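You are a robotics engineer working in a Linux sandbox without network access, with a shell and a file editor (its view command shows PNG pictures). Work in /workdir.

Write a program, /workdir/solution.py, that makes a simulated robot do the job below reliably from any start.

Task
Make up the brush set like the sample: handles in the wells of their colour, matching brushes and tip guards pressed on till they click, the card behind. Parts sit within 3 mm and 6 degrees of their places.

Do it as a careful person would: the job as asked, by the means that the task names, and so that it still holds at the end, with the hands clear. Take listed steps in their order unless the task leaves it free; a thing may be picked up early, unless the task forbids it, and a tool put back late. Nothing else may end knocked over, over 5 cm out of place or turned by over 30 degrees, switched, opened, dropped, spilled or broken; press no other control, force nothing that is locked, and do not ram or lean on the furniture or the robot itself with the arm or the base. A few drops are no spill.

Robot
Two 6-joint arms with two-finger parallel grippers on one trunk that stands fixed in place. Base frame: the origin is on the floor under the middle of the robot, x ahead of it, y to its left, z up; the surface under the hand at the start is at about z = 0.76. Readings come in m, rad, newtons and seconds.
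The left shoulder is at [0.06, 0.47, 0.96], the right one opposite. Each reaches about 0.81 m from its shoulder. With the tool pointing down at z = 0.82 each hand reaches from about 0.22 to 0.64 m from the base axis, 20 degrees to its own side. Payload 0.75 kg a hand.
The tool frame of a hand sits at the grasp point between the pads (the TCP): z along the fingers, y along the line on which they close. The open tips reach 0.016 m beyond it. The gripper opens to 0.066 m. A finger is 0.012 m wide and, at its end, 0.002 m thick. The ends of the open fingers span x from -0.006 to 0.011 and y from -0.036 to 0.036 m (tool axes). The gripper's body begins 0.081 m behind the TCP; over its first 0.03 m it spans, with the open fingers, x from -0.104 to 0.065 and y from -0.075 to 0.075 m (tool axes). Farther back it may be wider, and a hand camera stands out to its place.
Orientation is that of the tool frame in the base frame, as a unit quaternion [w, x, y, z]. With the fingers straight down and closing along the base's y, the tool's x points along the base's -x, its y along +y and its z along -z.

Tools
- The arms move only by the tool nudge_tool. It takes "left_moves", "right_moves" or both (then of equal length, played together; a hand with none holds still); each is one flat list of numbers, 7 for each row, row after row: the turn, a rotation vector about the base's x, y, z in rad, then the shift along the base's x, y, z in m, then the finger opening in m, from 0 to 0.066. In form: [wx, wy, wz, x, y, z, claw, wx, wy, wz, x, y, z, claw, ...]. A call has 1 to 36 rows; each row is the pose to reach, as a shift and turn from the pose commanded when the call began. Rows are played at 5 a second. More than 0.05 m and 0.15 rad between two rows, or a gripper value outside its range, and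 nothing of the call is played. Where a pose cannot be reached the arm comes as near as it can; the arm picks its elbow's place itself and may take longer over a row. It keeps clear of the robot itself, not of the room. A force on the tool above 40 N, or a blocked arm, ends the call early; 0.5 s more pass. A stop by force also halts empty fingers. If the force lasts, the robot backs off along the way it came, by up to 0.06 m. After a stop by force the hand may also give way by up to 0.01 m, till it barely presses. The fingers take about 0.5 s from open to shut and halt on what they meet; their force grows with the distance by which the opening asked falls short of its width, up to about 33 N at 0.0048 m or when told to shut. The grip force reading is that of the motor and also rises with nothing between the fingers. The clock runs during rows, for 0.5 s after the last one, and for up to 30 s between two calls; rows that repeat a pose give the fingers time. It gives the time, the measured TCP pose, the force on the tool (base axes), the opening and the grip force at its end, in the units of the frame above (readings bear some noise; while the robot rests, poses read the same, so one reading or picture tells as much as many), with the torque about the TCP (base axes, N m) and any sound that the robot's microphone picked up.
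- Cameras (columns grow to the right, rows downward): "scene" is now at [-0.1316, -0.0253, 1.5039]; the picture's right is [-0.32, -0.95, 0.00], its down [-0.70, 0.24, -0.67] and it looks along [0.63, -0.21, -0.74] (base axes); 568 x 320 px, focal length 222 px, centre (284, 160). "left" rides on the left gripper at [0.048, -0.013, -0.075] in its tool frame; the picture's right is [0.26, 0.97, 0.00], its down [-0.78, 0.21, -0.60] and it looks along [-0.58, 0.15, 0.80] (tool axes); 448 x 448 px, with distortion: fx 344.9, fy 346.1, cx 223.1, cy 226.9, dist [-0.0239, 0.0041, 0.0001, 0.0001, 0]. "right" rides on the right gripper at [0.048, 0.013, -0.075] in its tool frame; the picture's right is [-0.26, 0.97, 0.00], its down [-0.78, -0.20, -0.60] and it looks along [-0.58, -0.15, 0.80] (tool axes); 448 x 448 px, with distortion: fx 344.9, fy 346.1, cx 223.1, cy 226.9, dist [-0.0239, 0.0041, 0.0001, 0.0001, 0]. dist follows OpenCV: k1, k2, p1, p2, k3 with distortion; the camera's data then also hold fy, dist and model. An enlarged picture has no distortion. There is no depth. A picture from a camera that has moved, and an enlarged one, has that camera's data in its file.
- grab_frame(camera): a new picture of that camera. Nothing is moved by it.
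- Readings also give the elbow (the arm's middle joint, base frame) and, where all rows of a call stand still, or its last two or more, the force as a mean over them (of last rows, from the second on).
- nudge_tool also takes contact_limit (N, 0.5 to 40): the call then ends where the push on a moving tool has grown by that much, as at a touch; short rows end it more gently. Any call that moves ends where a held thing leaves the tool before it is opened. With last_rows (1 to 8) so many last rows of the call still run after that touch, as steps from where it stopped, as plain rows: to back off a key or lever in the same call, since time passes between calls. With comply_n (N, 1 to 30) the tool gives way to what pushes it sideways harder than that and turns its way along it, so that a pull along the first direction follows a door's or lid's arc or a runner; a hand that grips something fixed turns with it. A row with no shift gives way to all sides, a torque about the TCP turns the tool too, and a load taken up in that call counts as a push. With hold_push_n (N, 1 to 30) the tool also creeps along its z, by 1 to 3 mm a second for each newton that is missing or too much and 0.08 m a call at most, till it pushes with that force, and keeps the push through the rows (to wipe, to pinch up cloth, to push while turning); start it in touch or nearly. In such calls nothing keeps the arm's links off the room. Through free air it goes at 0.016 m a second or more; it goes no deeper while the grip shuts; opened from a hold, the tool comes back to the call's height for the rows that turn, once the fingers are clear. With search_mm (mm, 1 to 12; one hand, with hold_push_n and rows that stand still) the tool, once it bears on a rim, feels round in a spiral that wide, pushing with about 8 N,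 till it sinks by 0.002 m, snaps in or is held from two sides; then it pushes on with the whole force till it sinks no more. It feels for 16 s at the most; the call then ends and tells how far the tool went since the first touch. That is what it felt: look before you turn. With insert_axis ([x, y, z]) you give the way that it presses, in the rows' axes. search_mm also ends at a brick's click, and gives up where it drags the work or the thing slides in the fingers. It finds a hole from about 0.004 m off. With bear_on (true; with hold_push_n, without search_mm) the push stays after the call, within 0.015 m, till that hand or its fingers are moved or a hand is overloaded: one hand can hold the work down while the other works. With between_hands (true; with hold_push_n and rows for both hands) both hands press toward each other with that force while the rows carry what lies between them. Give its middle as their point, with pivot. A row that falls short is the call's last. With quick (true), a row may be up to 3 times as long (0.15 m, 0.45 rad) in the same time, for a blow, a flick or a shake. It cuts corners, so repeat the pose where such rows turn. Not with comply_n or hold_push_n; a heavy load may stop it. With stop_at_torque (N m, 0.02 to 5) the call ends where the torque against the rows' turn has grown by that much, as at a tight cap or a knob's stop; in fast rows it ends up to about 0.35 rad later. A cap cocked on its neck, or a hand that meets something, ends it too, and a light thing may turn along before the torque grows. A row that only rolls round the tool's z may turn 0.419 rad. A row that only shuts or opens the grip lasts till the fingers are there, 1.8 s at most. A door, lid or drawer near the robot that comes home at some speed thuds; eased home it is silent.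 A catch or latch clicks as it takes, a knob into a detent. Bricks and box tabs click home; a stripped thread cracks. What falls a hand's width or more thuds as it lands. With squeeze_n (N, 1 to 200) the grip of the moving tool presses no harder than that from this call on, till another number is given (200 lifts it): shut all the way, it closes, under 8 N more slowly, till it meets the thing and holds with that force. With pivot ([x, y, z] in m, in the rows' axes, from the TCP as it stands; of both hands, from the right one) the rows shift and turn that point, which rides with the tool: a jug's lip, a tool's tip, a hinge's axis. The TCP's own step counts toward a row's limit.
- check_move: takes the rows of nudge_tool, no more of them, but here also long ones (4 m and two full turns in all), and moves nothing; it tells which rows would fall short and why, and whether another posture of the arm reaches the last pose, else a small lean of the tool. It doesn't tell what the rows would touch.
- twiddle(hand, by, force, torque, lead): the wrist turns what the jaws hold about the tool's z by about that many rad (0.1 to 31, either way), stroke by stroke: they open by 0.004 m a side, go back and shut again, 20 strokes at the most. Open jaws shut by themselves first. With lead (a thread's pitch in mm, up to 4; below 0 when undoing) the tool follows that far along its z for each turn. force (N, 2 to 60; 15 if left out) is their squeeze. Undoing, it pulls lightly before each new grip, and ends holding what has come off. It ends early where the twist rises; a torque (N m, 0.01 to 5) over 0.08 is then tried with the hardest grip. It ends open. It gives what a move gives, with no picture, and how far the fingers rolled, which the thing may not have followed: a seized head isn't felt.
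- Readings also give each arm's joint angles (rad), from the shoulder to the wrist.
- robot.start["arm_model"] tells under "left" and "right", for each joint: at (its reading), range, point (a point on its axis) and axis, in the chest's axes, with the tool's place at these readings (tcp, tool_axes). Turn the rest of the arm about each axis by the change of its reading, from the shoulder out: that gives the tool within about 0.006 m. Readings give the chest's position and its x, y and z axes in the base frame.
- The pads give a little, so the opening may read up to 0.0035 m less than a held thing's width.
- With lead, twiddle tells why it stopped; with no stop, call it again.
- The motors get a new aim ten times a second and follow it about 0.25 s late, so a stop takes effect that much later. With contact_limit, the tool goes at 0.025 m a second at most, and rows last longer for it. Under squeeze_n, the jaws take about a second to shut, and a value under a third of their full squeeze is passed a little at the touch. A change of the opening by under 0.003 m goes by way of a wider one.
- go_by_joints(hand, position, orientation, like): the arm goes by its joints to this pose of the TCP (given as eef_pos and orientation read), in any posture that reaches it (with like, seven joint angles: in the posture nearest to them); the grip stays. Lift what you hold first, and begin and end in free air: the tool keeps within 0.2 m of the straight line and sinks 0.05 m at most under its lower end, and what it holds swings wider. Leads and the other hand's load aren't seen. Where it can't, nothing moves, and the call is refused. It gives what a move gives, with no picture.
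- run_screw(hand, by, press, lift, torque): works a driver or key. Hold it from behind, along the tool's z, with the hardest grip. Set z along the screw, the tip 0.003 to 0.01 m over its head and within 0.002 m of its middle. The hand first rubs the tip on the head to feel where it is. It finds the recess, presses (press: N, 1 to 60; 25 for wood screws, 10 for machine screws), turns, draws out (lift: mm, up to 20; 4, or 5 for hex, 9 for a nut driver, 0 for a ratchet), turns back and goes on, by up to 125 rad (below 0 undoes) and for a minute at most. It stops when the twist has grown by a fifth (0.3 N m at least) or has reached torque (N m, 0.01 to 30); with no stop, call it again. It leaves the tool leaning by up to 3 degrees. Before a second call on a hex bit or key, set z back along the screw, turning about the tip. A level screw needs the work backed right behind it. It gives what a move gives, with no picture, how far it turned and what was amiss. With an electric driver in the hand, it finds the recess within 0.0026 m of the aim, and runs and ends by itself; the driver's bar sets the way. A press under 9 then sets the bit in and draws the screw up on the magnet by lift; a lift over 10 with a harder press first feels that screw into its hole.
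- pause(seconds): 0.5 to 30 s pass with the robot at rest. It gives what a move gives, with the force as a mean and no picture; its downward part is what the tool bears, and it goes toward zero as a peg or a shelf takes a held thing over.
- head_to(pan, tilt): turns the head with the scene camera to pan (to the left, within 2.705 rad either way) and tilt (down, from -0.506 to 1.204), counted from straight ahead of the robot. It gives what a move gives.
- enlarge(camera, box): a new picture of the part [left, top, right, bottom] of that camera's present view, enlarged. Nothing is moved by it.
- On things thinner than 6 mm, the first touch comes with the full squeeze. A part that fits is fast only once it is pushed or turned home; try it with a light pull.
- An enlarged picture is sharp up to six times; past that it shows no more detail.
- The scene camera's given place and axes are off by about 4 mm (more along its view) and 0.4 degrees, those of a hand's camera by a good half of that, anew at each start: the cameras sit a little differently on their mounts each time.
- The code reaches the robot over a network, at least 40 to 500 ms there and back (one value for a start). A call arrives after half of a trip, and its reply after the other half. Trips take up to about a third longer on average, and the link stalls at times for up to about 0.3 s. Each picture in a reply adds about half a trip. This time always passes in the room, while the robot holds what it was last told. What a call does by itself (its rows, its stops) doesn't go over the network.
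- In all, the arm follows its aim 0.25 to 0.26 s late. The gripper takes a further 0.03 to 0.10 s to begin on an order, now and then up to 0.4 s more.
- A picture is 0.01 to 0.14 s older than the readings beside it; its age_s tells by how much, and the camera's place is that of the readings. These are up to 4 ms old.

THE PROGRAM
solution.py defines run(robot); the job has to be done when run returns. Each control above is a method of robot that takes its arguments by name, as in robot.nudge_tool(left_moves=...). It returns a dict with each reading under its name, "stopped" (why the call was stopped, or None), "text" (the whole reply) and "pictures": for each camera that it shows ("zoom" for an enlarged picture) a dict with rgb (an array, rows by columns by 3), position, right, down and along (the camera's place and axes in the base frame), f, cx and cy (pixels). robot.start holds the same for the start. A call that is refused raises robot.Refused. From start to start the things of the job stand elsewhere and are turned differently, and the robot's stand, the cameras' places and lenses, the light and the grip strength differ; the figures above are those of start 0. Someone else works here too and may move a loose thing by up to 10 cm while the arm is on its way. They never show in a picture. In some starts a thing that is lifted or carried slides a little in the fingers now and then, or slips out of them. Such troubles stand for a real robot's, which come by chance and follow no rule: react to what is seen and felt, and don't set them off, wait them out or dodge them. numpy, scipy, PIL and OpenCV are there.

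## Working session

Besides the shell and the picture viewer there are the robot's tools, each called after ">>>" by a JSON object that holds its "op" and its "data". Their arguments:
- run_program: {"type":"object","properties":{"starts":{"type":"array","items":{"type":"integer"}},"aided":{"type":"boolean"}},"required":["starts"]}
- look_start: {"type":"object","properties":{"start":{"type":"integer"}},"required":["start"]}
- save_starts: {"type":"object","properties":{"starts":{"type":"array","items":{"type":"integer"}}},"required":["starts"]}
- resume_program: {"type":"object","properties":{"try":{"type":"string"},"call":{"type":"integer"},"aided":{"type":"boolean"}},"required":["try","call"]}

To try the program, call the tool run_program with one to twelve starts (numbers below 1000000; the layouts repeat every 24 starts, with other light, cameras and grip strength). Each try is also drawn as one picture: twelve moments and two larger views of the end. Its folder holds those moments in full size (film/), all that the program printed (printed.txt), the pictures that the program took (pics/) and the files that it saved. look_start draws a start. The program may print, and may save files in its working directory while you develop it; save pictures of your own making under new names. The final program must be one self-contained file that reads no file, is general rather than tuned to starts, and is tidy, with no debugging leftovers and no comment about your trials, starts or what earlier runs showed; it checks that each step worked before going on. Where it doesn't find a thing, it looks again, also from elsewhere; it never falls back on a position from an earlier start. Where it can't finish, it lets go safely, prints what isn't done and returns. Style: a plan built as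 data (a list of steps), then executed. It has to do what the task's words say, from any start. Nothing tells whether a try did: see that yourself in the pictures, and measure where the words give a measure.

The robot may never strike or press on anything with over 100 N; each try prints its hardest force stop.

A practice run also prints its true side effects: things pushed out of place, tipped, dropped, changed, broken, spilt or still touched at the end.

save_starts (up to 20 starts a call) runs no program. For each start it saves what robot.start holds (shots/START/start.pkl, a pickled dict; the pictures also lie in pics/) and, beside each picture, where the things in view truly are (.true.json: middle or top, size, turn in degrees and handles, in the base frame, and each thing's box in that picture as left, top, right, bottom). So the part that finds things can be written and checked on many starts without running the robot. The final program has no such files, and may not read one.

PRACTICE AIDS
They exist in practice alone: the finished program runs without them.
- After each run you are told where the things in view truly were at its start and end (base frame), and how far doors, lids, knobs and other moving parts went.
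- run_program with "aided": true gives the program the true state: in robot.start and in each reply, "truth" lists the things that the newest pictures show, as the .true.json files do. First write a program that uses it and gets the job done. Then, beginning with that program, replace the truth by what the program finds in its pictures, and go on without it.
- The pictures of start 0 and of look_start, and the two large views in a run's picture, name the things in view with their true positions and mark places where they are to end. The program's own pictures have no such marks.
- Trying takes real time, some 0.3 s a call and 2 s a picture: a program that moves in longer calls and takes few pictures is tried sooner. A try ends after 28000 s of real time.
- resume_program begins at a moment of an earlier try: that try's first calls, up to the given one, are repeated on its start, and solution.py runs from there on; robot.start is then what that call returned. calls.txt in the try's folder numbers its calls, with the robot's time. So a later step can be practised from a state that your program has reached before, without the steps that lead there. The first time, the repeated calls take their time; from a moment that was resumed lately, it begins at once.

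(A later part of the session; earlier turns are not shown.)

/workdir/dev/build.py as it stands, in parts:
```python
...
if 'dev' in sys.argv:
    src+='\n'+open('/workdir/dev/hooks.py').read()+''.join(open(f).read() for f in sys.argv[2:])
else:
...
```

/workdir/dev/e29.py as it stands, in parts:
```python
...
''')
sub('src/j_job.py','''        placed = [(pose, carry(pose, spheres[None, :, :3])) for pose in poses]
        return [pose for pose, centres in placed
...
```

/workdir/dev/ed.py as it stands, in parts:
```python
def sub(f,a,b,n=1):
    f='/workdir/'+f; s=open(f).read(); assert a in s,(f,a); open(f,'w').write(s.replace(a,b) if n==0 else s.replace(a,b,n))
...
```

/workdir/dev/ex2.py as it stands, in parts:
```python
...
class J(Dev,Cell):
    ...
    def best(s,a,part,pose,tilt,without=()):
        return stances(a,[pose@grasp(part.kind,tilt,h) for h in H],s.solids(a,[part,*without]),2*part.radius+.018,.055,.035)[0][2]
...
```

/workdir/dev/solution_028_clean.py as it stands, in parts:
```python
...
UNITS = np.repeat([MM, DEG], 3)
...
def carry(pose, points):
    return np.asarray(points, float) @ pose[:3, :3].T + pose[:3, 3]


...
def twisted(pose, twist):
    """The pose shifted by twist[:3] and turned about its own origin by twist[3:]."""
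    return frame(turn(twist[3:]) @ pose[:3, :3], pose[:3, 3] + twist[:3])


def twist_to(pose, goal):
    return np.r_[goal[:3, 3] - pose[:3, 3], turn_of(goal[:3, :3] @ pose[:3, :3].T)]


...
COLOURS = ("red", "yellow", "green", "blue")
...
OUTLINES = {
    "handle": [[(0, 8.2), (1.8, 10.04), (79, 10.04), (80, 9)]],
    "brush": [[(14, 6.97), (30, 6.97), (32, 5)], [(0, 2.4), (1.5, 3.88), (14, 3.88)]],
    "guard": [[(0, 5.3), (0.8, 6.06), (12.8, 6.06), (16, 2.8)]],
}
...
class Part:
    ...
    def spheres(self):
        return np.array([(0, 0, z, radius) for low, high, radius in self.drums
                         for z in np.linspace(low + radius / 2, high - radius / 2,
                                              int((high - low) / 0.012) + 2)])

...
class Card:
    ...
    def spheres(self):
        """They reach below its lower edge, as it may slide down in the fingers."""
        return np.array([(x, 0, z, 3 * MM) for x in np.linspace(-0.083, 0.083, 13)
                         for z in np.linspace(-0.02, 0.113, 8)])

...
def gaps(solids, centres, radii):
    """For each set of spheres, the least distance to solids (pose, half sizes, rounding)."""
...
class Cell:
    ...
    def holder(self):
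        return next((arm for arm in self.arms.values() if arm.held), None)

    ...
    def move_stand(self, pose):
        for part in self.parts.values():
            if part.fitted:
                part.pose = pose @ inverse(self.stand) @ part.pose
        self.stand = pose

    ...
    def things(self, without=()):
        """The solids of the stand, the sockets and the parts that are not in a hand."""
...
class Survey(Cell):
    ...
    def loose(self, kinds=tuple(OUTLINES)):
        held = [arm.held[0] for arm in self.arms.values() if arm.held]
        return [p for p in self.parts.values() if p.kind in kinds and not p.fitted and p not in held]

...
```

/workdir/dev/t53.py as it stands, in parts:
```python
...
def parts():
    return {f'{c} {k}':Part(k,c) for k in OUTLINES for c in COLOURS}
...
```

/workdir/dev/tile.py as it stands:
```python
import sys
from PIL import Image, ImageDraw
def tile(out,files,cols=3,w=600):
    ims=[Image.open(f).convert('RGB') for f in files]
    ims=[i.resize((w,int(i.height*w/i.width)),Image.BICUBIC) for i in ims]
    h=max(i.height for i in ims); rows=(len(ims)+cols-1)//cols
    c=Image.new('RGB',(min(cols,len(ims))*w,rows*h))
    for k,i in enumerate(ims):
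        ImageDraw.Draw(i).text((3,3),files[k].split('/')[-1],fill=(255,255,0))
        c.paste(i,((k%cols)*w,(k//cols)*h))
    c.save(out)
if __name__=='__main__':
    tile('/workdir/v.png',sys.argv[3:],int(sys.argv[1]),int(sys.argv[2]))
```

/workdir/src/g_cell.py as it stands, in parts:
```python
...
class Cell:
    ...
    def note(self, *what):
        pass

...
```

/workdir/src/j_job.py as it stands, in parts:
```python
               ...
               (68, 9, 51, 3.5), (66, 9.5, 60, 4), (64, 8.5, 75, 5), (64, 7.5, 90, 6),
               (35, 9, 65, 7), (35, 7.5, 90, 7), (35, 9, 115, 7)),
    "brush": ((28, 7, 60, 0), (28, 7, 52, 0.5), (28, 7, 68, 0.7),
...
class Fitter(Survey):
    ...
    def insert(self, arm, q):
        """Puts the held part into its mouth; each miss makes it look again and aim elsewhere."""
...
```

```bash
cd /workdir; cat src/k_card.py; cat > dev/moves.py <<'E'
LoggingJob=Job
class Job(LoggingJob):
    def events(s):
        if not hasattr(s,'to_move'):
            s.dice=np.random.default_rng(int(os.getcwd().split('_start')[1]))
            s.to_move=[(k,COLOURS[s.dice.integers(4)]) for k in OUTLINES]+[('card',None)]
            keys=list(s.parts); s.to_shove=[keys[i] for i in s.dice.choice(13,3,replace=False)]
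    def displace(s,part):
        for _ in range(300):
            a=s.dice.uniform(0,6.28); r=s.dice.uniform(.01,.1 if part.kind!='card' else .04)
            pose=twisted(part.pose,np.r_[r*np.cos(a),r*np.sin(a),0,0,0,s.dice.uniform(-.2,.2)])
            sp=part.spheres(); sp=sp[sp[:,2]>0]; keep=s.sockets; s.sockets=[]
            gap=gaps(s.things([part]),carry(pose,sp[None,:,:3]),sp[:,3]); s.sockets=keep
            if gap>.008 and .3<pose[0,3]<.5:
                s.note('MOVE',part.name,twist_to(part.pose,pose)/UNITS); part.pose=pose; return
    def shove(s):
        for _ in range(300):
            a=s.dice.uniform(0,6.28); r=s.dice.uniform(.008,.07)
            pose=twisted(s.stand,np.r_[r*np.cos(a),r*np.sin(a),0,0,0,s.dice.uniform(-.3,.3)*(s.dice.random()<.6)])
            ends=carry(pose,[(-.1,0,0),(.1,0,0)])
            if ends[:,0].min()>.28 and ends[:,0].max()<.54 and abs(ends[:,1]-s.stand[1,3]).max()<.13:
                s.note('SHOVE',twist_to(s.stand,pose)/UNITS); s.move_stand(pose); return
    def fit_next(s,kind):
        s.events()
        for key in list(s.to_move):
            p=s.parts[key]
            if key[0]==kind and p.pose is not None and not p.fitted and not s.holder() and len(s.loose([kind]))==1+COLOURS.index(key[1]):
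                s.to_move.remove(key); best=s.choose([q for q in s.loose([kind]) if q.pose is not None and not q.doubtful])
                if best:
                    s.displace(best.part); s.only=best.part
        return LoggingJob.fit_next(s,kind)
    def choose(s,parts):
        only,s.only=getattr(s,'only',None),None
        return LoggingJob.choose(s,[only] if only else parts)
    def fit_card(s):
        s.events()
        if ('card',None) in s.to_move and s.card.pose is not None:
            s.to_move.remove(('card',None)); s.displace(s.card)
        return LoggingJob.fit_card(s)
    def lift(s,arm):
        LoggingJob.lift(s,arm); key=(arm.held[0].kind,arm.held[0].colour)
        if key in s.to_shove: s.to_shove.remove(key); s.shove()
E
python3 - <<'E'
import sys; sys.path.insert(0,'/workdir/dev')
from ed import *
sub('src/j_job.py',"(35, 9, 65, 7), (35, 7.5, 90, 7), (35, 9, 115, 7)),","(35, 9, 65, 7), (35, 7.5, 90, 7), (35, 9, 115, 7), (12, 11, 90, 8), (70, 11, 90, 8)),",1)
E
python3 dev/build.py dev dev/moves.py
```

```text
# ---------------------------------------------------------------- the card

# The card is taken near an end, clear of the brushes, and as low as can be, since it may slide in the
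# fingers. Grips: the height on the card, the tilts of the fingers, and a cost.
CARD_GRIP_X = 0.074
CARD_GRIPS = ((0.07, (45, 55, 65, 78), 0), (0.086, (35, 45, 55, 65), 0.2),
              (0.094, (30, 35, 45, 55), 1), (0.102, (25, 30, 35, 45, 55), 3))
CARD_OPENING = 0.032

# Places of the card's lower corner under the hand: mm toward the slot's far end, behind the slot and
# above the ledge; then the degrees by which the far corner is raised.
CARD_WAITING, CARD_POISED = (0, 20, 22, 0), (5, 6, 10, 5)
CARD_ENTERING = ((5, 6, 2, 5),                           # just over the ledge
                 (5, -4.5, 1.5, 5),                      # against the step
                 (5, -3, -3.5, 5))                       # down it into the slot
CARD_SINKING = ((5, -1, -7, 5), (-3.5, 0, -7, 5),        # against the slot's near end
                (-2, 0, -14, 2.5), (-1.5, 0, -SLOT_DEPTH / MM, 0))
CARD_AIMS = ((0, 0, 0), (-2, -2, 1.5), (0, 2, -1.5), (3, -4, 0), (0, 0, -3), (0, -2, 3))      # for further tries


def flat_in_grip(held):
    """A card's pose in the tool frame, set into the plane between the pads."""
    normal = np.array([0, np.sign(held[1, 1]), 0])
    grip = carry(inverse(held), (0, 0, 0)) * (1, 0, 1)
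    axes = turn(turn_between(held[:3, 1], normal)) @ held[:3, :3]
    return frame(axes, -axes @ grip)


def swung(pose, pivot, angle):
    """A pose turned about the line on which the fingers close."""
    return pivot @ frame(about(1, angle)) @ inverse(pivot) @ pose


def find_band(pic, pose, pivot):
    """Of the poses that a held card may have swung and slid to, the one that has the band's colour there."""
    xs, zs = np.linspace(-0.082, 0.082, 24), np.linspace(Card.BAND + 3 * MM, Card.HIGH[2] - 3 * MM, 5)
    inside = [(x, 0, z) for x in xs for z in zs[[0, -1]]] + [(x, 0, z) for x in xs[[0, -1]] for z in zs]
    outside = [(x, 0, z) for x in xs for z in zs[[0, -1]] + (-7 * MM, 7 * MM)]
    outside += [(x, 0, z) for x in (-0.089, 0.089) for z in zs]
    slides = grid((-0.015, -0.045), (0.016, 0.01), 2.5 * MM, 0).reshape(-1, 3)[:, [0, 2, 1]]
    votes, signs = np.clip(vividness(pic.values, None) / 0.7, 0, 1) - 0.4, np.repeat([1, -1], len(inside))
    rated = []
    for angle in np.arange(-30, 31, 2) * DEG:
        turned = swung(pose, pivot, angle)
        pixels = pic.project(carry(turned, slides[:, None] + (inside + outside)))
        match = (pic.at(votes, pixels) * pic.shows(pixels) * signs).sum(1)
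        match -= 50 * np.linalg.norm(slides, axis=1) + 3 * abs(angle)
        rated.append((-match.max(), turned @ level(*slides[match.argmax()])))
    return min(rated, key=cost_of)[1]


class CardFitter(Fitter):

    def card_picture(self, camera, pose, margin, mend=np.eye(4)):
        """A picture of the card's place, with what hides it marked; mend corrects the camera's place."""
        pic, holder = self.picture(camera, self.card.surround(pose, margin), 6), self.holder()
        pic.pose = mend @ pic.pose
        pic = self.screened(pic, carry(pose, UP * 0.06), [self.card])
        return pic.behind(finger_bodies(holder.pose, 0.008) + hand_bodies(holder.pose)) if holder else pic

    def sight_card(self, pic, choices, spread, sides=True, least=0.4):
        """The card's pose as a picture shows it; each of the choices is a list of poses to begin from."""
        borders = self.card.borders(sides)
        pose, _, share = max((fit_edges(pic, snap_to_edges(pic, poses, spread, borders), spread, borders, 1.5 * MM)
                              for poses in choices), key=lambda fit: fit[2])
        self.drawn(pic, pose, borders, f"card {share:.2f}")
        if share < least:
            raise Setback("the card is not where it should be")
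        return pose

    def sight_standing_card(self, pic):
        ray = unit(carry(self.card.pose, UP * 0.07) - pic.pose[:3, 3])
        turns = [level(0, 0, 0, yaw * DEG) for yaw in (0, -2, 2, -4, 4, -6, -8)]
        choices = [shifted(self.card.pose, ray * depth * MM) @ turns for depth in (0, -7, 7, -14, 14)]
        return self.sight_card(pic, choices, np.diag((np.array([6, 6, 4, 0.7, 0.7, 2]) * UNITS) ** 2), least=0.7)

    def card_view(self, arm, poses, other_at):
        """A posture in which a hand's camera sees the card's edges in each of some poses."""
        middle, eye, rated = carry(poses[0], UP * 0.05), self.eye(arm.side), []
        corners = np.array([(-0.085, 0, 0.02), (-0.085, 0, 0.115), (0.085, 0, 0.115), (0.085, 0, 0.02)])
        edges = np.linspace(corners[:-1], corners[1:], 24).transpose(1, 0, 2)
        other = self.other(arm).forward(other_at)
        for cost, q in self.viewpoints(arm, middle, 0.3, range(-70, 71, 10), (15, 30, 45, 60), other_at):
            tool = arm.forward(q)
            eye.pose = tool @ arm.mount
            view = self.screened(eye.behind(finger_bodies(tool, FULL_OPEN) + hand_bodies(other)), middle, [self.card])
            left, top, right = np.min([[view.shows(view.project(carry(pose, edge)), 10).mean() for edge in edges]
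                                       for pose in poses], 0)
            facing = abs(unit(middle - eye.pose[:3, 3]) @ poses[0][:3, 1])
            rated.append((0.1 * cost - 2 * top - max(left, right) - 0.5 * min(left, right) - 4 * min(facing, 0.7), q))
        if not rated:
            raise Setback("the card cannot be looked at")
        return min(rated, key=cost_of)[1]

    def card_stances(self, arm, grasp):
        solids = self.solids(arm, [self.card], BOARD, PARK)
        return stances(arm, [self.seat(self.card) @ grasp], solids, 0.004, RISE, 0.02)

    def choose_card_grip(self):
        """The arm and the posture with which the card is the easiest to take and to bring to the slot."""
        plans = []
        for arm, end, (height, tilts, cost) in product(self.arms.values(), (1, -1), CARD_GRIPS):
            solids = self.solids(arm, [self.card], BOARD, PARK)
            for tilt in tilts:
                axes = tool_axes(np.pi * (end > 0), tilt * DEG)
                grasp = frame(axes, (CARD_GRIP_X * end, 0, height) - axes @ (PAD_MIDDLE, 0, 0.007))
                for taking, _, q in stances(arm, [self.card.pose @ grasp], solids, CARD_OPENING, 0, 0.04):
                    plans += [(cost + taking + leaving + 0.2 * norm((q - there)[3:]), arm, q)
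                              for leaving, _, there in self.card_stances(arm, grasp)]
        if not plans:
            raise Setback("no hand can bring the card to the slot")
        self.note("plan card", *min(plans, key=cost_of)[::2])
        return min(plans, key=cost_of)[1:]

    def take_card(self, arm, q):
        card = self.card
        grasp = inverse(card.pose) @ arm.forward(q)
        self.park(self.other(arm))
        self.travel(arm, self.card_view(arm, [card.pose], PARK), FULL_OPEN)
        card.pose = self.sight_standing_card(self.card_picture(arm.side, card.pose, 0.03))
        self.note("card", card.pose[:3, 3], "grasp", grasp[:3, 3] / MM, np.arccos(-grasp[2, 2]) / DEG)
        tool = card.pose @ grasp
        self.travel(arm, reach(arm, shifted(tool, UP * (card.HIGH[2] + 0.022 - grasp[2, 3])), q), CARD_OPENING)
        arm.settle(shifted(tool, UP * 0.012), UP, 1.2 * MM, 3)
        arm.glide(tool, 0.2)
        self.state(arm, "at")
        self.shut_on(arm, card)
        arm.held = card, flat_in_grip(arm.held[1])
        self.lift(arm)
        self.back_off(arm, UP * 0.02)

    def sight_held_card(self, arm, mend, sides):
        """Measures with the other hand's camera how the card sits in the fingers, where it can swing and slide.

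        Gives the heights of its lower corners over the slot's floor.
        """
        card, held = arm.held
        self.check_grip(arm, card)
        pivot, pose = arm.pose @ level(PAD_MIDDLE, 0, 0.01), arm.pose @ held
        pic = self.card_picture(self.other(arm).side, pose, 0.02, mend)
        if sides:
            pose = find_band(pic, pose, pivot)
            self.note("band", twist_to(inverse(self.stand) @ arm.pose @ held, inverse(self.stand) @ pose) / UNITS)
        poses = [swung(pose, pivot, angle * DEG) for angle in sorted(np.arange(-9, 10, 1.5), key=abs)]
        swing = np.r_[np.cross(pivot[:3, 1], (pose - pivot)[:3, 3]), pivot[:3, 1]] * 1.5 * DEG
        loose = np.kron(np.eye(2), pose[:3, :3]) * UNITS * ((2.5, 1.5, 2.5, 0.5, 1, 1) if sides else
                                                            (0.3, 0.3, 2, 0.3, 0.3, 0.3))
        seen = self.sight_card(pic, [poses], loose @ loose.T + np.outer(swing, swing), sides)
        self.note("card seen", twist_to(inverse(self.stand) @ poses[0], inverse(self.stand) @ seen) / UNITS,
                  "off seat", twist_to(np.eye(4), inverse(self.seat(card)) @ seen) / UNITS)
        arm.held = card, flat_in_grip(inverse(arm.pose) @ seen)
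        return self.corner_heights(seen)

    def corner_heights(self, pose):
        return carry(inverse(self.seat(self.card)) @ pose, [(-0.085, 0, 0), (0.085, 0, 0)])[:, 2]

    def sight_set(self, arm):
        """Measures the stand anew with a hand's camera, if that sees enough of it."""
        with suppress(Setback):
            self.move_stand(self.fit_set(self.picture(arm.side), self.stand))

    def slot_card(self, arm):
        """Feels the card's near corner into the slot and to its end, then swings the rest down."""
        card, watcher = self.card, self.other(arm)
        end = np.sign(inverse(arm.held[1])[0, 3])
        corner = np.array([end * 0.085, 0, 0])

        def card_at(place, aim=(0, 0, 0)):
            toward, behind, above = np.add(place[:3], aim) * MM
            raised = frame(about(1, end * place[3] * DEG), corner + (-end * toward, behind, above))
            return self.mouth(card) @ raised @ level(*-corner)

        def move(places, aim=(0, 0, 0)):
            for place in places:
                arm.glide(card_at(place, aim) @ inverse(arm.held[1]), 0.1)
                self.state(arm, f"card {place} {(carry(inverse(self.mouth(card)) @ arm.pose @ arm.held[1], corner) - corner).round(4) / MM}")

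        def corner_within(behind, depth):
            _, y, z = carry(inverse(self.mouth(card)) @ self.pose_of(card), corner)
            return y < behind and z < -depth

        self.check_grip(arm, card)
        found = self.card_stances(arm, inverse(arm.held[1]))
        if not found:
            raise Setback("the card cannot be brought to the slot as it is held")
        near = min(found, key=lambda stance: stance[0] + 0.2 * norm(stance[2] - arm.target))[2]
        waiting = reach(arm, card_at(CARD_WAITING) @ inverse(arm.held[1]), near)
        post = self.card_view(watcher, [card_at(CARD_WAITING), self.seat(card)], waiting)
        self.travel(watcher, post, FULL_OPEN, 0.025)
        watched = self.fit_set(self.picture(watcher.side), self.stand)
        if self.way_to(arm, waiting, arm.opening, 0.012) is None:
            self.park(watcher)
        self.travel(arm, waiting, margin=0.012)
        if norm(watcher.target - post) > 0.01:
            self.travel(watcher, post, FULL_OPEN, 0.025)
        self.sight_set(arm)
        mend = self.stand @ inverse(watched)          # makes the watcher's view agree with the holder's
        for aim in CARD_AIMS:
            self.sight_held_card(arm, mend, True)
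            move([CARD_WAITING, CARD_POISED], aim)
            arm.settle(card_at(CARD_POISED, aim) @ inverse(arm.held[1]), UP, MM, 4)
            move(CARD_ENTERING, aim)
            if corner_within(5 * MM, -2 * MM):
                move(CARD_SINKING[:1], aim)
            if corner_within(5 * MM, 3.5 * MM):
                move(CARD_SINKING[1:], np.multiply(aim, (1, 0.5, 0)))
                if self.sight_held_card(arm, mend, False).max() < SLOT_DEPTH - 8 * MM:
                    break
            self.back_off(arm, UP * (0.012 + max(0, (self.mouth(card) - self.pose_of(card))[2, 3] + 0.008)))
            move([CARD_WAITING])
            self.sight_set(arm)
        else:
            raise Setback("the card does not go into the slot")
        move(CARD_SINKING[-1:], (1, 0, 0))
        self.let_go(arm, 0.009, RISE)
        card.pose, card.sunk = self.seat(card), HIDDEN_WHEN_FITTED["card"]
        self.check_card(watcher, mend)

    def check_card(self, arm, mend):
        """Looks whether the card is down in the slot at both ends."""
        seat = self.seat(self.card)
        poses = [seat @ level(0, 0, abs(lean) * 0.085) @ frame(about(1, lean))
                 for lean in np.array([0, 2, -2, 5, -5]) * DEG]
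        pic = self.card_picture(arm.side, seat, 0.02, mend)
        seen = self.sight_card(pic, [poses], upright_spread(MM, 3 * MM, DEG), False)
        self.note("card corners", self.corner_heights(seen) / MM)
        self.card.fitted = bool(np.abs(self.corner_heights(seen)).max() < 5 * MM)

    def fit_card(self):
        """Does the next thing toward having the card in the slot."""
        card = self.at_work = self.card
        if self.holder():
            return self.slot_card(self.holder())
        if card.pose is None:
            return self.search([card])
        if self.near_seat(card, card.pose, 0.01):
            left = self.arms["left"]
            self.park(self.other(left))
            self.travel(left, self.card_view(left, [card.pose], PARK), FULL_OPEN, 0.025)
            self.check_card(left, np.eye(4))
        if not card.fitted:
            self.take_card(*self.choose_card_grip())
2595 lines
```

>>> {"op": "run_program", "data": {"starts": [160,161,162,163,164,165,166,167]}}

```text
start 160: the program ran to its end; ended at 833 s after 428 calls; force stops 0; side effects: none; picture: runs/029_start160/film.png
truly, at the start (base frame, m): empty brush stand middle [0.43, -0.137, 0.778], turned -119.0 degrees; red handle middle [0.472, 0.133, 0.809], turned -86.0 degrees; yellow handle middle [0.465, 0.241, 0.809], turned -86.0 degrees; green handle middle [0.476, 0.079, 0.809], turned -86.0 degrees; blue handle middle [0.469, 0.187, 0.809], turned -86.0 degrees; header card middle [0.476, -0.415, 0.826], turned -95.0 degrees; thin nylon brush middle [0.369, -0.378, 0.837], turned -95.0 degrees; red tip guard middle [0.381, 0.073, 0.777], turned -86.0 degrees; slim nylon brush middle [0.359, -0.485, 0.837], turned -95.0 degrees; yellow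 tip guard middle [0.374, 0.181, 0.777], turned -86.0 degrees; medium nylon brush middle [0.374, -0.324, 0.837], turned -95.0 degrees; green tip guard middle [0.37, 0.235, 0.777], turned -86.0 degrees; thick nylon brush middle [0.364, -0.431, 0.837], turned -95.0 degrees; blue tip guard middle [0.393, 0.137, 0.777], turned 140.0 degrees; brush board middle [0.417, -0.409, 0.772], turned -95.0 degrees; handle board middle [0.425, 0.157, 0.77], turned -86.0 degrees
truly, at the end (base frame, m): empty brush stand middle [0.43, -0.137, 0.778], turned -119.0 degrees; red handle middle [0.456, -0.068, 0.808], turned -43.0 degrees; yellow handle middle [0.432, -0.111, 0.808], turned -16.0 degrees; green handle middle [0.409, -0.153, 0.808], turned -137.0 degrees; blue handle middle [0.387, -0.195, 0.808], turned -116.0 degrees; header card middle [0.478, -0.414, 0.826], turned -95.0 degrees; thin nylon brush middle [0.456, -0.068, 0.901], turned -89.0 degrees; slim nylon brush middle [0.432, -0.111, 0.901], turned 170.0 degrees; medium nylon brush middle [0.409, -0.153, 0.901], turned -90.0 degrees; thick nylon brush middle [0.365, -0.43, 0.837], turned -96.0 degrees; brush board middle [0.418, -0.408, 0.772], turned -95.0 degrees
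truly, parts that move: bench drawer slides from 0 (shut) to 250 (open) mm: 0 at the start, 0 to 0 on the way, 0 at the end; black feeder lever turns from 0 (shut) to 8 (open) degrees: -0 at the start, -0 to -0 on the way, -0 at the end; blue rod lock knob turns from 0 (shut) to 120 (open) degrees: -0 at the start, -0 to -0 on the way, -0 at the end; picker slide slides from 0 (shut) to 22 (open) mm: -0 at the start, -0 to -0 on the way, -0 at the end
'Job' object has no attribute 'to_shove'
'Job' object has no attribute 'to_shove'
'Job' object has no attribute 'to_shove'
'Job' object has no attribute 'to_shove'
'Job' object has no attribute 'to_shove'
'Job' object has no attribute 'to_shove'
'Job' object has no attribute 'to_shove'
'Job' object has no attribute 'to_shove'
cannot see how the blue brush sits in the hand
cannot see how the blue brush sits in the hand
'Job' object has no attribute 'to_shove'
'Job' object has no attribute 'to_shove'
cannot see how the blue brush sits in the hand
cannot see how the blue brush sits in the hand
'Job' object has no attribute 'to_shove'
cannot see how the blue brush sits in the hand
not done: press the brushes into the handles
not done: press the tip guards onto the brushes
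not done: stand the card in the slot behind them

start 161: the program ran to its end; ended at 1210 s after 610 calls; force stops 0; side effects: none; picture: runs/029_start161/film.png
truly, at the start (base frame, m): empty brush stand middle [0.479, -0.146, 0.778], turned -93.0 degrees; red handle middle [0.468, 0.144, 0.809], turned -81.0 degrees; yellow handle middle [0.452, 0.251, 0.809], turned -81.0 degrees; green handle middle [0.467, 0.118, 0.809], turned -55.0 degrees; blue handle middle [0.46, 0.197, 0.809], turned -81.0 degrees; header card middle [0.491, -0.438, 0.826], turned -99.0 degrees; thin nylon brush middle [0.387, -0.394, 0.837], turned -99.0 degrees; red tip guard middle [0.382, 0.077, 0.777], turned -81.0 degrees; slim nylon brush middle [0.37, -0.501, 0.837], turned -99.0 degrees; yellow tip guard middle [0.352, 0.164, 0.777], turned -59.0 degrees; medium nylon brush middle [0.395, -0.341, 0.837], turned -99.0 degrees; green tip guard middle [0.358, 0.237, 0.777], turned -81.0 degrees; thick nylon brush middle [0.397, -0.53, 0.787], turned 167.0 degrees; blue tip guard middle [0.374, 0.13, 0.777], turned -81.0 degrees; brush board middle [0.432, -0.428, 0.772], turned -99.0 degrees; handle board middle [0.42, 0.164, 0.77], turned -81.0 degrees
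truly, at the end (base frame, m): empty brush stand middle [0.479, -0.146, 0.778], turned -93.0 degrees; red handle middle [0.472, -0.073, 0.808], turned -41.0 degrees; yellow handle middle [0.47, -0.121, 0.808], turned -79.0 degrees; green handle middle [0.467, -0.17, 0.808], turned 2.0 degrees; blue handle middle [0.464, -0.218, 0.808], turned -80.0 degrees; header card middle [0.507, -0.443, 0.826], turned -104.0 degrees; thin nylon brush middle [0.472, -0.073, 0.901], turned -102.0 degrees; slim nylon brush middle [0.47, -0.121, 0.901], turned -141.0 degrees; medium nylon brush middle [0.467, -0.17, 0.901], turned -86.0 degrees; thick nylon brush middle [0.464, -0.218, 0.901], turned -102.0 degrees; brush board middle [0.428, -0.427, 0.772], turned -100.0 degrees
truly, parts that move: bench drawer slides from 0 (shut) to 250 (open) mm: 0 at the start, 0 to 0 on the way, 0 at the end; black feeder lever turns from 0 (shut) to 8 (open) degrees: -0 at the start, -0 to -0 on the way, -0 at the end; blue rod lock knob turns from 0 (shut) to 120 (open) degrees: -0 at the start, -0 to -0 on the way, -0 at the end; picker slide slides from 0 (shut) to 22 (open) mm: -0 at the start, -0 to -0 on the way, -0 at the end; white clamp lever turns from 0 (shut) to 60 (open) degrees: 0 at the start, 0 to 0 on the way, 0 at the end; green start button slides from 0 (shut) to 3 (open) mm: -0 at the start, -0 to -0 on the way, -0 at the end
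'Job' object has no attribute 'to_shove'
'Job' object has no attribute 'to_shove'
'Job' object has no attribute 'to_shove'
'Job' object has no attribute 'to_shove'
'Job' object has no attribute 'to_shove'
'Job' object has no attribute 'to_shove'
'Job' object has no attribute 'to_shove'
'Job' object has no attribute 'to_shove'
'Job' object has no attribute 'to_shove'
'Job' object has no attribute 'to_shove'
'Job' object has no attribute 'to_shove'
'Job' object has no attribute 'to_shove'
'Job' object has no attribute 'to_shove'
'Job' object has no attribute 'to_shove'
'Job' object has no attribute 'to_shove'
'Job' object has no attribute 'to_shove'
not done: stand the card in the slot behind them

start 162: the program ran to its end; ended at 1083 s after 569 calls; force stops 0; side effects: none; picture: runs/029_start162/film.png
truly, at the start (base frame, m): empty brush stand middle [0.415, -0.109, 0.778], turned -86.0 degrees; red handle middle [0.42, 0.114, 0.809], turned -86.0 degrees; yellow handle middle [0.412, 0.221, 0.809], turned -86.0 degrees; green handle middle [0.424, 0.06, 0.809], turned -86.0 degrees; blue handle middle [0.416, 0.167, 0.809], turned -86.0 degrees; header card middle [0.445, -0.378, 0.826], turned -89.0 degrees; thin nylon brush middle [0.334, -0.353, 0.837], turned -89.0 degrees; red tip guard middle [0.343, 0.04, 0.777], turned -99.0 degrees; slim nylon brush middle [0.336, -0.461, 0.837], turned -89.0 degrees; yellow tip guard middle [0.338, 0.158, 0.777], turned 90.0 degrees; medium nylon brush middle [0.333, -0.299, 0.837], turned -89.0 degrees; green tip guard middle [0.317, 0.214, 0.777], turned -86.0 degrees; thick nylon brush middle [0.335, -0.407, 0.837], turned -89.0 degrees; blue tip guard middle [0.325, 0.106, 0.777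], turned -86.0 degrees; handle board middle [0.373, 0.137, 0.77], turned -86.0 degrees; half-bald tube brush middle [0.56, 0.015, 0.768], turned -90.0 degrees
truly, at the end (base frame, m): empty brush stand middle [0.415, -0.109, 0.778], turned -86.0 degrees; red handle middle [0.399, -0.038, 0.808], turned -66.0 degrees; yellow handle middle [0.402, -0.085, 0.808], turned -100.0 degrees; green handle middle [0.405, -0.133, 0.808], turned -129.0 degrees; blue handle middle [0.409, -0.181, 0.808], turned -72.0 degrees; header card middle [0.436, -0.107, 0.825], turned -86.0 degrees; thin nylon brush middle [0.399, -0.038, 0.901], turned -34.0 degrees; red tip guard middle [0.399, -0.038, 0.968], turned -63.0 degrees; slim nylon brush middle [0.402, -0.085, 0.901], turned -148.0 degrees; yellow tip guard middle [0.402, -0.085, 0.968], turned 125.0 degrees; medium nylon brush middle [0.405, -0.133, 0.901], turned -1.0 degrees; green tip guard middle [0.405, -0.133, 0.968], turned -104.0 degrees; thick nylon brush middle [0.409, -0.181, 0.901], turned 20.0 degrees; blue tip guard middle [0.409, -0.181, 0.968], turned -101.0 degrees; brush board middle [0.385, -0.38, 0.772], turned -89.0 degrees
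truly, parts that move: bench drawer slides from 0 (shut) to 250 (open) mm: 0 at the start, 0 to 0 on the way, 0 at the end; black feeder lever turns from 0 (shut) to 8 (open) degrees: -0 at the start, -0 to -0 on the way, -0 at the end; blue rod lock knob turns from 0 (shut) to 120 (open) degrees: -0 at the start, -0 to -0 on the way, -0 at the end; picker slide slides from 0 (shut) to 22 (open) mm: -0 at the start, -0 to -0 on the way, -0 at the end; white clamp lever turns from 0 (shut) to 60 (open) degrees: 0 at the start, 0 to 0 on the way, 0 at the end; taped feeder weight slides from 50 (shut) to 158 (open) mm: 49.4 at the start, 49.4 to 49.4 on the way, 49.4 at the end
'Job' object has no attribute 'to_shove'
'Job' object has no attribute 'to_shove'
'Job' object has no attribute 'to_shove'
'Job' object has no attribute 'to_shove'
'Job' object has no attribute 'to_shove'
'Job' object has no attribute 'to_shove'
'Job' object has no attribute 'to_shove'
'Job' object has no attribute 'to_shove'
cannot see how the blue brush sits in the hand
'Job' object has no attribute 'to_shove'
'Job' object has no attribute 'to_shove'
'Job' object has no attribute 'to_shove'
'Job' object has no attribute 'to_shove'
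'Job' object has no attribute 'to_shove'
'Job' object has no attribute 'to_shove'

start 163: the program ran to its end; ended at 1145 s after 554 calls; force stops 0; side effects: none; picture: runs/029_start163/film.png
truly, at the start (base frame, m): empty brush stand middle [0.385, -0.098, 0.778], turned -15.0 degrees; red handle middle [0.401, 0.128, 0.809], turned -89.0 degrees; yellow handle middle [0.399, 0.236, 0.809], turned -89.0 degrees; green handle middle [0.403, 0.074, 0.809], turned -89.0 degrees; blue handle middle [0.4, 0.182, 0.809], turned -89.0 degrees; header card middle [0.429, -0.377, 0.826], turned -85.0 degrees; thin nylon brush middle [0.317, -0.36, 0.837], turned -85.0 degrees; red tip guard middle [0.325, 0.064, 0.777], turned 125.0 degrees; slim nylon brush middle [0.327, -0.467, 0.837], turned -85.0 degrees; yellow tip guard middle [0.305, 0.18, 0.777], turned -89.0 degrees; medium nylon brush middle [0.313, -0.306, 0.837], turned -85.0 degrees; thick nylon brush middle [0.322, -0.414, 0.837], turned -85.0 degrees; blue tip guard middle [0.306, 0.126, 0.777], turned -89.0 degrees; handle board middle [0.356, 0.154, 0.77], turned -89.0 degrees; half-bald tube brush middle [0.56, 0.065, 0.768], turned -90.0 degrees; bench drawer middle [0.358, -0.02, 0.669], slid to 0.0 (shut 0.0, open 0.25)
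truly, at the end (base frame, m): empty brush stand middle [0.385, -0.098, 0.778], turned -15.0 degrees; red handle middle [0.312, -0.09, 0.808], turned -58.0 degrees; yellow handle middle [0.359, -0.102, 0.808], turned -44.0 degrees; green handle middle [0.406, -0.115, 0.808], turned -75.0 degrees; blue handle middle [0.452, -0.127, 0.808], turned -22.0 degrees; header card middle [0.39, -0.077, 0.825], turned -15.0 degrees; thin nylon brush middle [0.312, -0.09, 0.901], turned -118.0 degrees; red tip guard middle [0.312, -0.09, 0.968], turned 125.0 degrees; slim nylon brush middle [0.359, -0.102, 0.901], turned -73.0 degrees; yellow tip guard middle [0.359, -0.102, 0.968], turned -93.0 degrees; medium nylon brush middle [0.406, -0.115, 0.901], turned -100.0 degrees; green tip guard middle [0.406, -0.115, 0.968], turned -90.0 degrees; thick nylon brush middle [0.452, -0.127, 0.901], turned -73.0 degrees; blue tip guard middle [0.452, -0.127, 0.968], turned -154.0 degrees; brush board middle [0.369, -0.383, 0.772], turned -85.0 degrees
truly, parts that move: bench drawer slides from 0 (shut) to 250 (open) mm: 0 at the start, 0 to 0 on the way, 0 at the end; black feeder lever turns from 0 (shut) to 8 (open) degrees: -0 at the start, -0 to -0 on the way, -0 at the end; blue rod lock knob turns from 0 (shut) to 120 (open) degrees: -0 at the start, -0 to -0 on the way, -0 at the end
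'Job' object has no attribute 'to_shove'
'Job' object has no attribute 'to_shove'
'Job' object has no attribute 'to_shove'
'Job' object has no attribute 'to_shove'
'Job' object has no attribute 'to_shove'
'Job' object has no attribute 'to_shove'
'Job' object has no attribute 'to_shove'
'Job' object has no attribute 'to_shove'
'Job' object has no attribute 'to_shove'
'Job' object has no attribute 'to_shove'
'Job' object has no attribute 'to_shove'
'Job' object has no attribute 'to_shove'
'Job' object has no attribute 'to_shove'
'Job' object has no attribute 'to_shove'

start 164: the program ran to its end; ended at 863 s after 470 calls; force stops 0; side effects: none; picture: runs/029_start164/film.png
truly, at the start (base frame, m): empty brush stand middle [0.394, -0.132, 0.778], turned -108.0 degrees; red handle middle [0.463, 0.123, 0.809], turned -92.0 degrees; yellow handle middle [0.467, 0.231, 0.809], turned -92.0 degrees; green handle middle [0.461, 0.069, 0.809], turned -92.0 degrees; blue handle middle [0.465, 0.177, 0.809], turned -92.0 degrees; header card middle [0.469, -0.421, 0.826], turned -88.0 degrees; thin nylon brush middle [0.358, -0.397, 0.837], turned -88.0 degrees; red tip guard middle [0.366, 0.073, 0.777], turned -92.0 degrees; slim nylon brush middle [0.361, -0.505, 0.837], turned -88.0 degrees; yellow tip guard middle [0.382, 0.17, 0.777], turned -141.0 degrees; medium nylon brush middle [0.357, -0.343, 0.837], turned -88.0 degrees; green tip guard middle [0.382, 0.234, 0.777], turned -62.0 degrees; thick nylon brush middle [0.36, -0.451, 0.837], turned -88.0 degrees; blue tip guard middle [0.368, 0.127, 0.777], turned -92.0 degrees; handle board middle [0.419, 0.152, 0.77], turned -92.0 degrees; brush board middle [0.409, -0.422, 0.772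], turned -88.0 degrees
truly, at the end (base frame, m): empty brush stand middle [0.394, -0.132, 0.778], turned -108.0 degrees; red handle middle [0.405, -0.06, 0.808], turned -60.0 degrees; yellow handle middle [0.391, -0.105, 0.808], turned -51.0 degrees; green handle middle [0.375, -0.152, 0.808], turned -141.0 degrees; blue handle middle [0.361, -0.197, 0.808], turned -111.0 degrees; header card middle [0.469, -0.42, 0.826], turned -88.0 degrees; thin nylon brush middle [0.405, -0.06, 0.901], turned -57.0 degrees; slim nylon brush middle [0.391, -0.105, 0.901], turned 136.0 degrees; medium nylon brush middle [0.375, -0.152, 0.901], turned -69.0 degrees; thick nylon brush middle [0.359, -0.45, 0.837], turned -84.0 degrees; brush board middle [0.409, -0.422, 0.772], turned -88.0 degrees
truly, parts that move: bench drawer slides from 0 (shut) to 250 (open) mm: 0 at the start, 0 to 0 on the way, 0 at the end; black feeder lever turns from 0 (shut) to 8 (open) degrees: -0 at the start, -0 to -0 on the way, -0 at the end; blue rod lock knob turns from 0 (shut) to 120 (open) degrees: -0 at the start, -0 to -0 on the way, -0 at the end
'Job' object has no attribute 'to_shove'
'Job' object has no attribute 'to_shove'
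'Job' object has no attribute 'to_shove'
'Job' object has no attribute 'to_shove'
'Job' object has no attribute 'to_shove'
'Job' object has no attribute 'to_shove'
'Job' object has no attribute 'to_shove'
'Job' object has no attribute 'to_shove'
cannot see how the blue brush sits in the hand
cannot see how the blue brush sits in the hand
'Job' object has no attribute 'to_shove'
'Job' object has no attribute 'to_shove'
cannot see how the blue brush sits in the hand
cannot see how the blue brush sits in the hand
'Job' object has no attribute 'to_shove'
cannot see how the blue brush sits in the hand
not done: press the brushes into the handles
not done: press the tip guards onto the brushes
not done: stand the card in the slot behind them

start 165: the program ran to its end; ended at 1187 s after 552 calls; force stops 0; side effects: none; picture: runs/029_start165/film.png
truly, at the start (base frame, m): empty brush stand middle [0.406, -0.187, 0.778], turned -99.0 degrees; red handle middle [0.41, 0.046, 0.809], turned -100.0 degrees; yellow handle middle [0.43, 0.152, 0.809], turned -100.0 degrees; green handle middle [0.401, -0.007, 0.809], turned -100.0 degrees; blue handle middle [0.42, 0.099, 0.809], turned -100.0 degrees; header card middle [0.441, -0.48, 0.826], turned -103.0 degrees; thin nylon brush middle [0.34, -0.428, 0.837], turned -103.0 degrees; red tip guard middle [0.326, 0.027, 0.777], turned -168.0 degrees; slim nylon brush middle [0.316, -0.533, 0.837], turned -103.0 degrees; yellow tip guard middle [0.327, 0.116, 0.777], turned -100.0 degrees; medium nylon brush middle [0.353, -0.376, 0.837], turned -103.0 degrees; green tip guard middle [0.336, 0.17, 0.777], turned -100.0 degrees; thick nylon brush middle [0.328, -0.481, 0.837], turned -103.0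 degrees; blue tip guard middle [0.317, 0.063, 0.777], turned -100.0 degrees; handle board middle [0.371, 0.081, 0.77], turned -100.0 degrees; brush board middle [0.383, -0.466, 0.772], turned -103.0 degrees
truly, at the end (base frame, m): empty brush stand middle [0.406, -0.187, 0.778], turned -99.0 degrees; red handle middle [0.407, -0.114, 0.808], turned -129.0 degrees; yellow handle middle [0.399, -0.162, 0.808], turned -111.0 degrees; green handle middle [0.391, -0.208, 0.808], turned -108.0 degrees; blue handle middle [0.383, -0.256, 0.808], turned -48.0 degrees; header card middle [0.442, -0.48, 0.826], turned -103.0 degrees; thin nylon brush middle [0.407, -0.114, 0.901], turned -100.0 degrees; slim nylon brush middle [0.399, -0.162, 0.901], turned 178.0 degrees; medium nylon brush middle [0.391, -0.208, 0.901], turned -71.0 degrees; green tip guard middle [0.335, -0.003, 0.777], turned -141.0 degrees; thick nylon brush middle [0.383, -0.256, 0.901], turned -91.0 degrees; brush board middle [0.383, -0.466, 0.772], turned -103.0 degrees
truly, parts that move: bench drawer slides from 0 (shut) to 250 (open) mm: 0 at the start, 0 to 0 on the way, 0 at the end; black feeder lever turns from 0 (shut) to 8 (open) degrees: -0 at the start, -0 to -0 on the way, -0 at the end; blue rod lock knob turns from 0 (shut) to 120 (open) degrees: -0 at the start, -0 to -0 on the way, -0 at the end; picker slide slides from 0 (shut) to 22 (open) mm: -0 at the start, -0 to -0 on the way, -0 at the end; white clamp lever turns from 0 (shut) to 60 (open) degrees: 0 at the start, 0 to 0 on the way, 0 at the end
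'Job' object has no attribute 'to_shove'
'Job' object has no attribute 'to_shove'
'Job' object has no attribute 'to_shove'
'Job' object has no attribute 'to_shove'
'Job' object has no attribute 'to_shove'
'Job' object has no attribute 'to_shove'
'Job' object has no attribute 'to_shove'
'Job' object has no attribute 'to_shove'
cannot see how the blue brush sits in the hand
cannot see how the blue brush sits in the hand
'Job' object has no attribute 'to_shove'
'Job' object has no attribute 'to_shove'
'Job' object has no attribute 'to_shove'
'Job' object has no attribute 'to_shove'
'Job' object has no attribute 'to_shove'
'Job' object has no attribute 'to_shove'
not done: press the tip guards onto the brushes
not done: stand the card in the slot behind them

start 166: the program ran to its end; ended at 976 s after 526 calls; force stops 0; side effects: none; picture: runs/029_start166/film.png
truly, at the start (base frame, m): empty brush stand middle [0.365, -0.063, 0.778], turned 138.0 degrees; red handle middle [0.459, 0.148, 0.809], turned -94.0 degrees; yellow handle middle [0.467, 0.255, 0.809], turned -94.0 degrees; green handle middle [0.455, 0.094, 0.809], turned -94.0 degrees; blue handle middle [0.463, 0.201, 0.809], turned -94.0 degrees; header card middle [0.442, -0.366, 0.826], turned -89.0 degrees; thin nylon brush middle [0.331, -0.341, 0.837], turned -89.0 degrees; red tip guard middle [0.36, 0.101, 0.777], turned -94.0 degrees; slim nylon brush middle [0.334, -0.449, 0.837], turned -89.0 degrees; yellow tip guard middle [0.368, 0.208, 0.777], turned -94.0 degrees; medium nylon brush middle [0.33, -0.287, 0.837], turned -89.0 degrees; green tip guard middle [0.38, 0.247, 0.777], turned 175.0 degrees; thick nylon brush middle [0.333, -0.395, 0.837], turned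 -89.0 degrees; blue tip guard middle [0.364, 0.155, 0.777], turned -94.0 degrees; handle board middle [0.416, 0.178, 0.77], turned -94.0 degrees; brush board middle [0.382, -0.367, 0.772], turned -89.0 degrees
truly, at the end (base frame, m): empty brush stand middle [0.365, -0.063, 0.778], turned 138.0 degrees; red handle middle [0.426, -0.104, 0.808], turned -137.0 degrees; yellow handle middle [0.391, -0.072, 0.808], turned -76.0 degrees; green handle middle [0.355, -0.039, 0.808], turned -76.0 degrees; blue handle middle [0.319, -0.007, 0.808], turned -77.0 degrees; header card middle [0.351, -0.08, 0.825], turned 138.0 degrees; thin nylon brush middle [0.426, -0.104, 0.901], turned 68.0 degrees; red tip guard middle [0.426, -0.104, 0.968], turned -7.0 degrees; slim nylon brush middle [0.391, -0.072, 0.901], turned -111.0 degrees; yellow tip guard middle [0.391, -0.072, 0.968], turned -46.0 degrees; medium nylon brush middle [0.355, -0.039, 0.901], turned 28.0 degrees; green tip guard middle [0.355, -0.039, 0.968], turned -139.0 degrees; thick nylon brush middle [0.319, -0.007, 0.901], turned -21.0 degrees; blue tip guard middle [0.319, -0.007, 0.968], turned -68.0 degrees
truly, parts that move: bench drawer slides from 0 (shut) to 250 (open) mm: 0 at the start, 0 to 0 on the way, 0 at the end; black feeder lever turns from 0 (shut) to 8 (open) degrees: -0 at the start, -0 to -0 on the way, -0 at the end; blue rod lock knob turns from 0 (shut) to 120 (open) degrees: -0 at the start, -0 to -0 on the way, -0 at the end; green start button slides from 0 (shut) to 3 (open) mm: -0 at the start, -0 to -0 on the way, -0 at the end; hook spindle turns from 0 (shut) to 360 (open) degrees: 0 at the start, 0 to 0 on the way, 0 at the end
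'Job' object has no attribute 'to_shove'
'Job' object has no attribute 'to_shove'
'Job' object has no attribute 'to_shove'
'Job' object has no attribute 'to_shove'
'Job' object has no attribute 'to_shove'
'Job' object has no attribute 'to_shove'
'Job' object has no attribute 'to_shove'
'Job' object has no attribute 'to_shove'
'Job' object has no attribute 'to_shove'
'Job' object has no attribute 'to_shove'
'Job' object has no attribute 'to_shove'
'Job' object has no attribute 'to_shove'
'Job' object has no attribute 'to_shove'

start 167: the program ran to its end; ended at 856 s after 459 calls; force stops 0; side effects: none; picture: runs/029_start167/film.png
truly, at the start (base frame, m): empty brush stand middle [0.433, -0.135, 0.778], turned 21.0 degrees; red handle middle [0.47, 0.104, 0.809], turned -86.0 degrees; yellow handle middle [0.462, 0.212, 0.809], turned -86.0 degrees; green handle middle [0.475, 0.05, 0.809], turned -86.0 degrees; blue handle middle [0.466, 0.158, 0.809], turned -86.0 degrees; header card middle [0.502, -0.4, 0.826], turned -90.0 degrees; thin nylon brush middle [0.391, -0.374, 0.837], turned -90.0 degrees; red tip guard middle [0.38, 0.043, 0.777], turned -86.0 degrees; slim nylon brush middle [0.392, -0.482, 0.837], turned -90.0 degrees; yellow tip guard middle [0.372, 0.151, 0.777], turned -86.0 degrees; medium nylon brush middle [0.391, -0.32, 0.837], turned -90.0 degrees; green tip guard middle [0.367, 0.205, 0.777], turned -86.0 degrees; thick nylon brush middle [0.392, -0.428, 0.837], turned -90.0 degrees; blue tip guard middle [0.39, 0.114, 0.777], turned 132.0 degrees; handle board middle [0.423, 0.128, 0.77], turned -86.0 degrees; brush board middle [0.442, -0.401, 0.772], turned -90.0 degrees
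truly, at the end (base frame, m): empty brush stand middle [0.433, -0.135, 0.778], turned 21.0 degrees; red handle middle [0.369, -0.17, 0.808], turned 176.0 degrees; yellow handle middle [0.414, -0.153, 0.808], turned 24.0 degrees; green handle middle [0.46, -0.136, 0.808], turned -136.0 degrees; blue handle middle [0.504, -0.12, 0.808], turned -135.0 degrees; header card middle [0.502, -0.399, 0.826], turned -90.0 degrees; thin nylon brush middle [0.369, -0.17, 0.901], turned 13.0 degrees; slim nylon brush middle [0.414, -0.153, 0.901], turned -129.0 degrees; medium nylon brush middle [0.46, -0.136, 0.901], turned 29.0 degrees; thick nylon brush middle [0.392, -0.426, 0.837], turned -88.0 degrees
truly, parts that move: bench drawer slides from 0 (shut) to 250 (open) mm: 0 at the start, 0 to 0 on the way, 0 at the end; black feeder lever turns from 0 (shut) to 8 (open) degrees: -0 at the start, -0 to -0 on the way, -0 at the end; blue rod lock knob turns from 0 (shut) to 120 (open) degrees: -0 at the start, -0 to -0 on the way, -0 at the end; picker slide slides from 0 (shut) to 22 (open) mm: -0 at the start, -0 to -0 on the way, -0 at the end
'Job' object has no attribute 'to_shove'
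'Job' object has no attribute 'to_shove'
'Job' object has no attribute 'to_shove'
'Job' object has no attribute 'to_shove'
'Job' object has no attribute 'to_shove'
'Job' object has no attribute 'to_shove'
'Job' object has no attribute 'to_shove'
'Job' object has no attribute 'to_shove'
cannot see how the blue brush sits in the hand
cannot see how the blue brush sits in the hand
'Job' object has no attribute 'to_shove'
'Job' object has no attribute 'to_shove'
'Job' object has no attribute 'to_shove'
cannot see how the blue brush sits in the hand
cannot see how the blue brush sits in the hand
'Job' object has no attribute 'to_shove'
not done: press the brushes into the handles
not done: press the tip guards onto the brushes
not done: stand the card in the slot behind them
```

```bash
cd /workdir; cp dev/solution_028_clean.py solution.py; grep -n "TROUBLE\|MOVE" runs/029_start160/log.txt | cut -c1-200 | head -14; for s in 160 164 167 162 165; do n=$(grep "cannot see how" runs/029_start$s/log.txt | head -1 | sed 's/.*#\([0-9]*\) .*/\1/'); ls runs/029_start$s/fits/*_$n.jpg | head -1; ls runs/029_start$s/fits/*_$n.jpg | tail -2 | head -1; done > /tmp/l; python3 dev/tile.py 4 420 $(cat /tmp/l)
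```

```text
53:  74.1 #39 TROUBLE 'Job' object has no attribute 'to_shove' @ fit_next>lift
99: 146.2 #80 TROUBLE 'Job' object has no attribute 'to_shove' @ fit_next>lift
138: 210.3 #114 TROUBLE 'Job' object has no attribute 'to_shove' @ fit_next>lift
178: 269.6 #147 TROUBLE 'Job' object has no attribute 'to_shove' @ fit_next>lift
208: 318.9 #174 TROUBLE 'Job' object has no attribute 'to_shove' @ fit_next>lift
264: 398.0 #212 TROUBLE 'Job' object has no attribute 'to_shove' @ fit_next>lift
307: 465.1 #247 TROUBLE 'Job' object has no attribute 'to_shove' @ fit_next>lift
350: 536.3 #283 TROUBLE 'Job' object has no attribute 'to_shove' @ fit_next>lift
367: 548.2 #293 TROUBLE cannot see how the blue brush sits in the hand @ fit_next>sight_held
384: 548.2 #299 TROUBLE cannot see how the blue brush sits in the hand @ fit_next>sight_held
415: 619.3 #325 TROUBLE 'Job' object has no attribute 'to_shove' @ fit_next>lift
461: 698.5 #363 TROUBLE 'Job' object has no attribute 'to_shove' @ fit_next>lift
478: 708.7 #372 TROUBLE cannot see how the blue brush sits in the hand @ fit_next>sight_held
495: 708.7 #378 TROUBLE cannot see how the blue brush sits in the hand @ fit_next>sight_held
```

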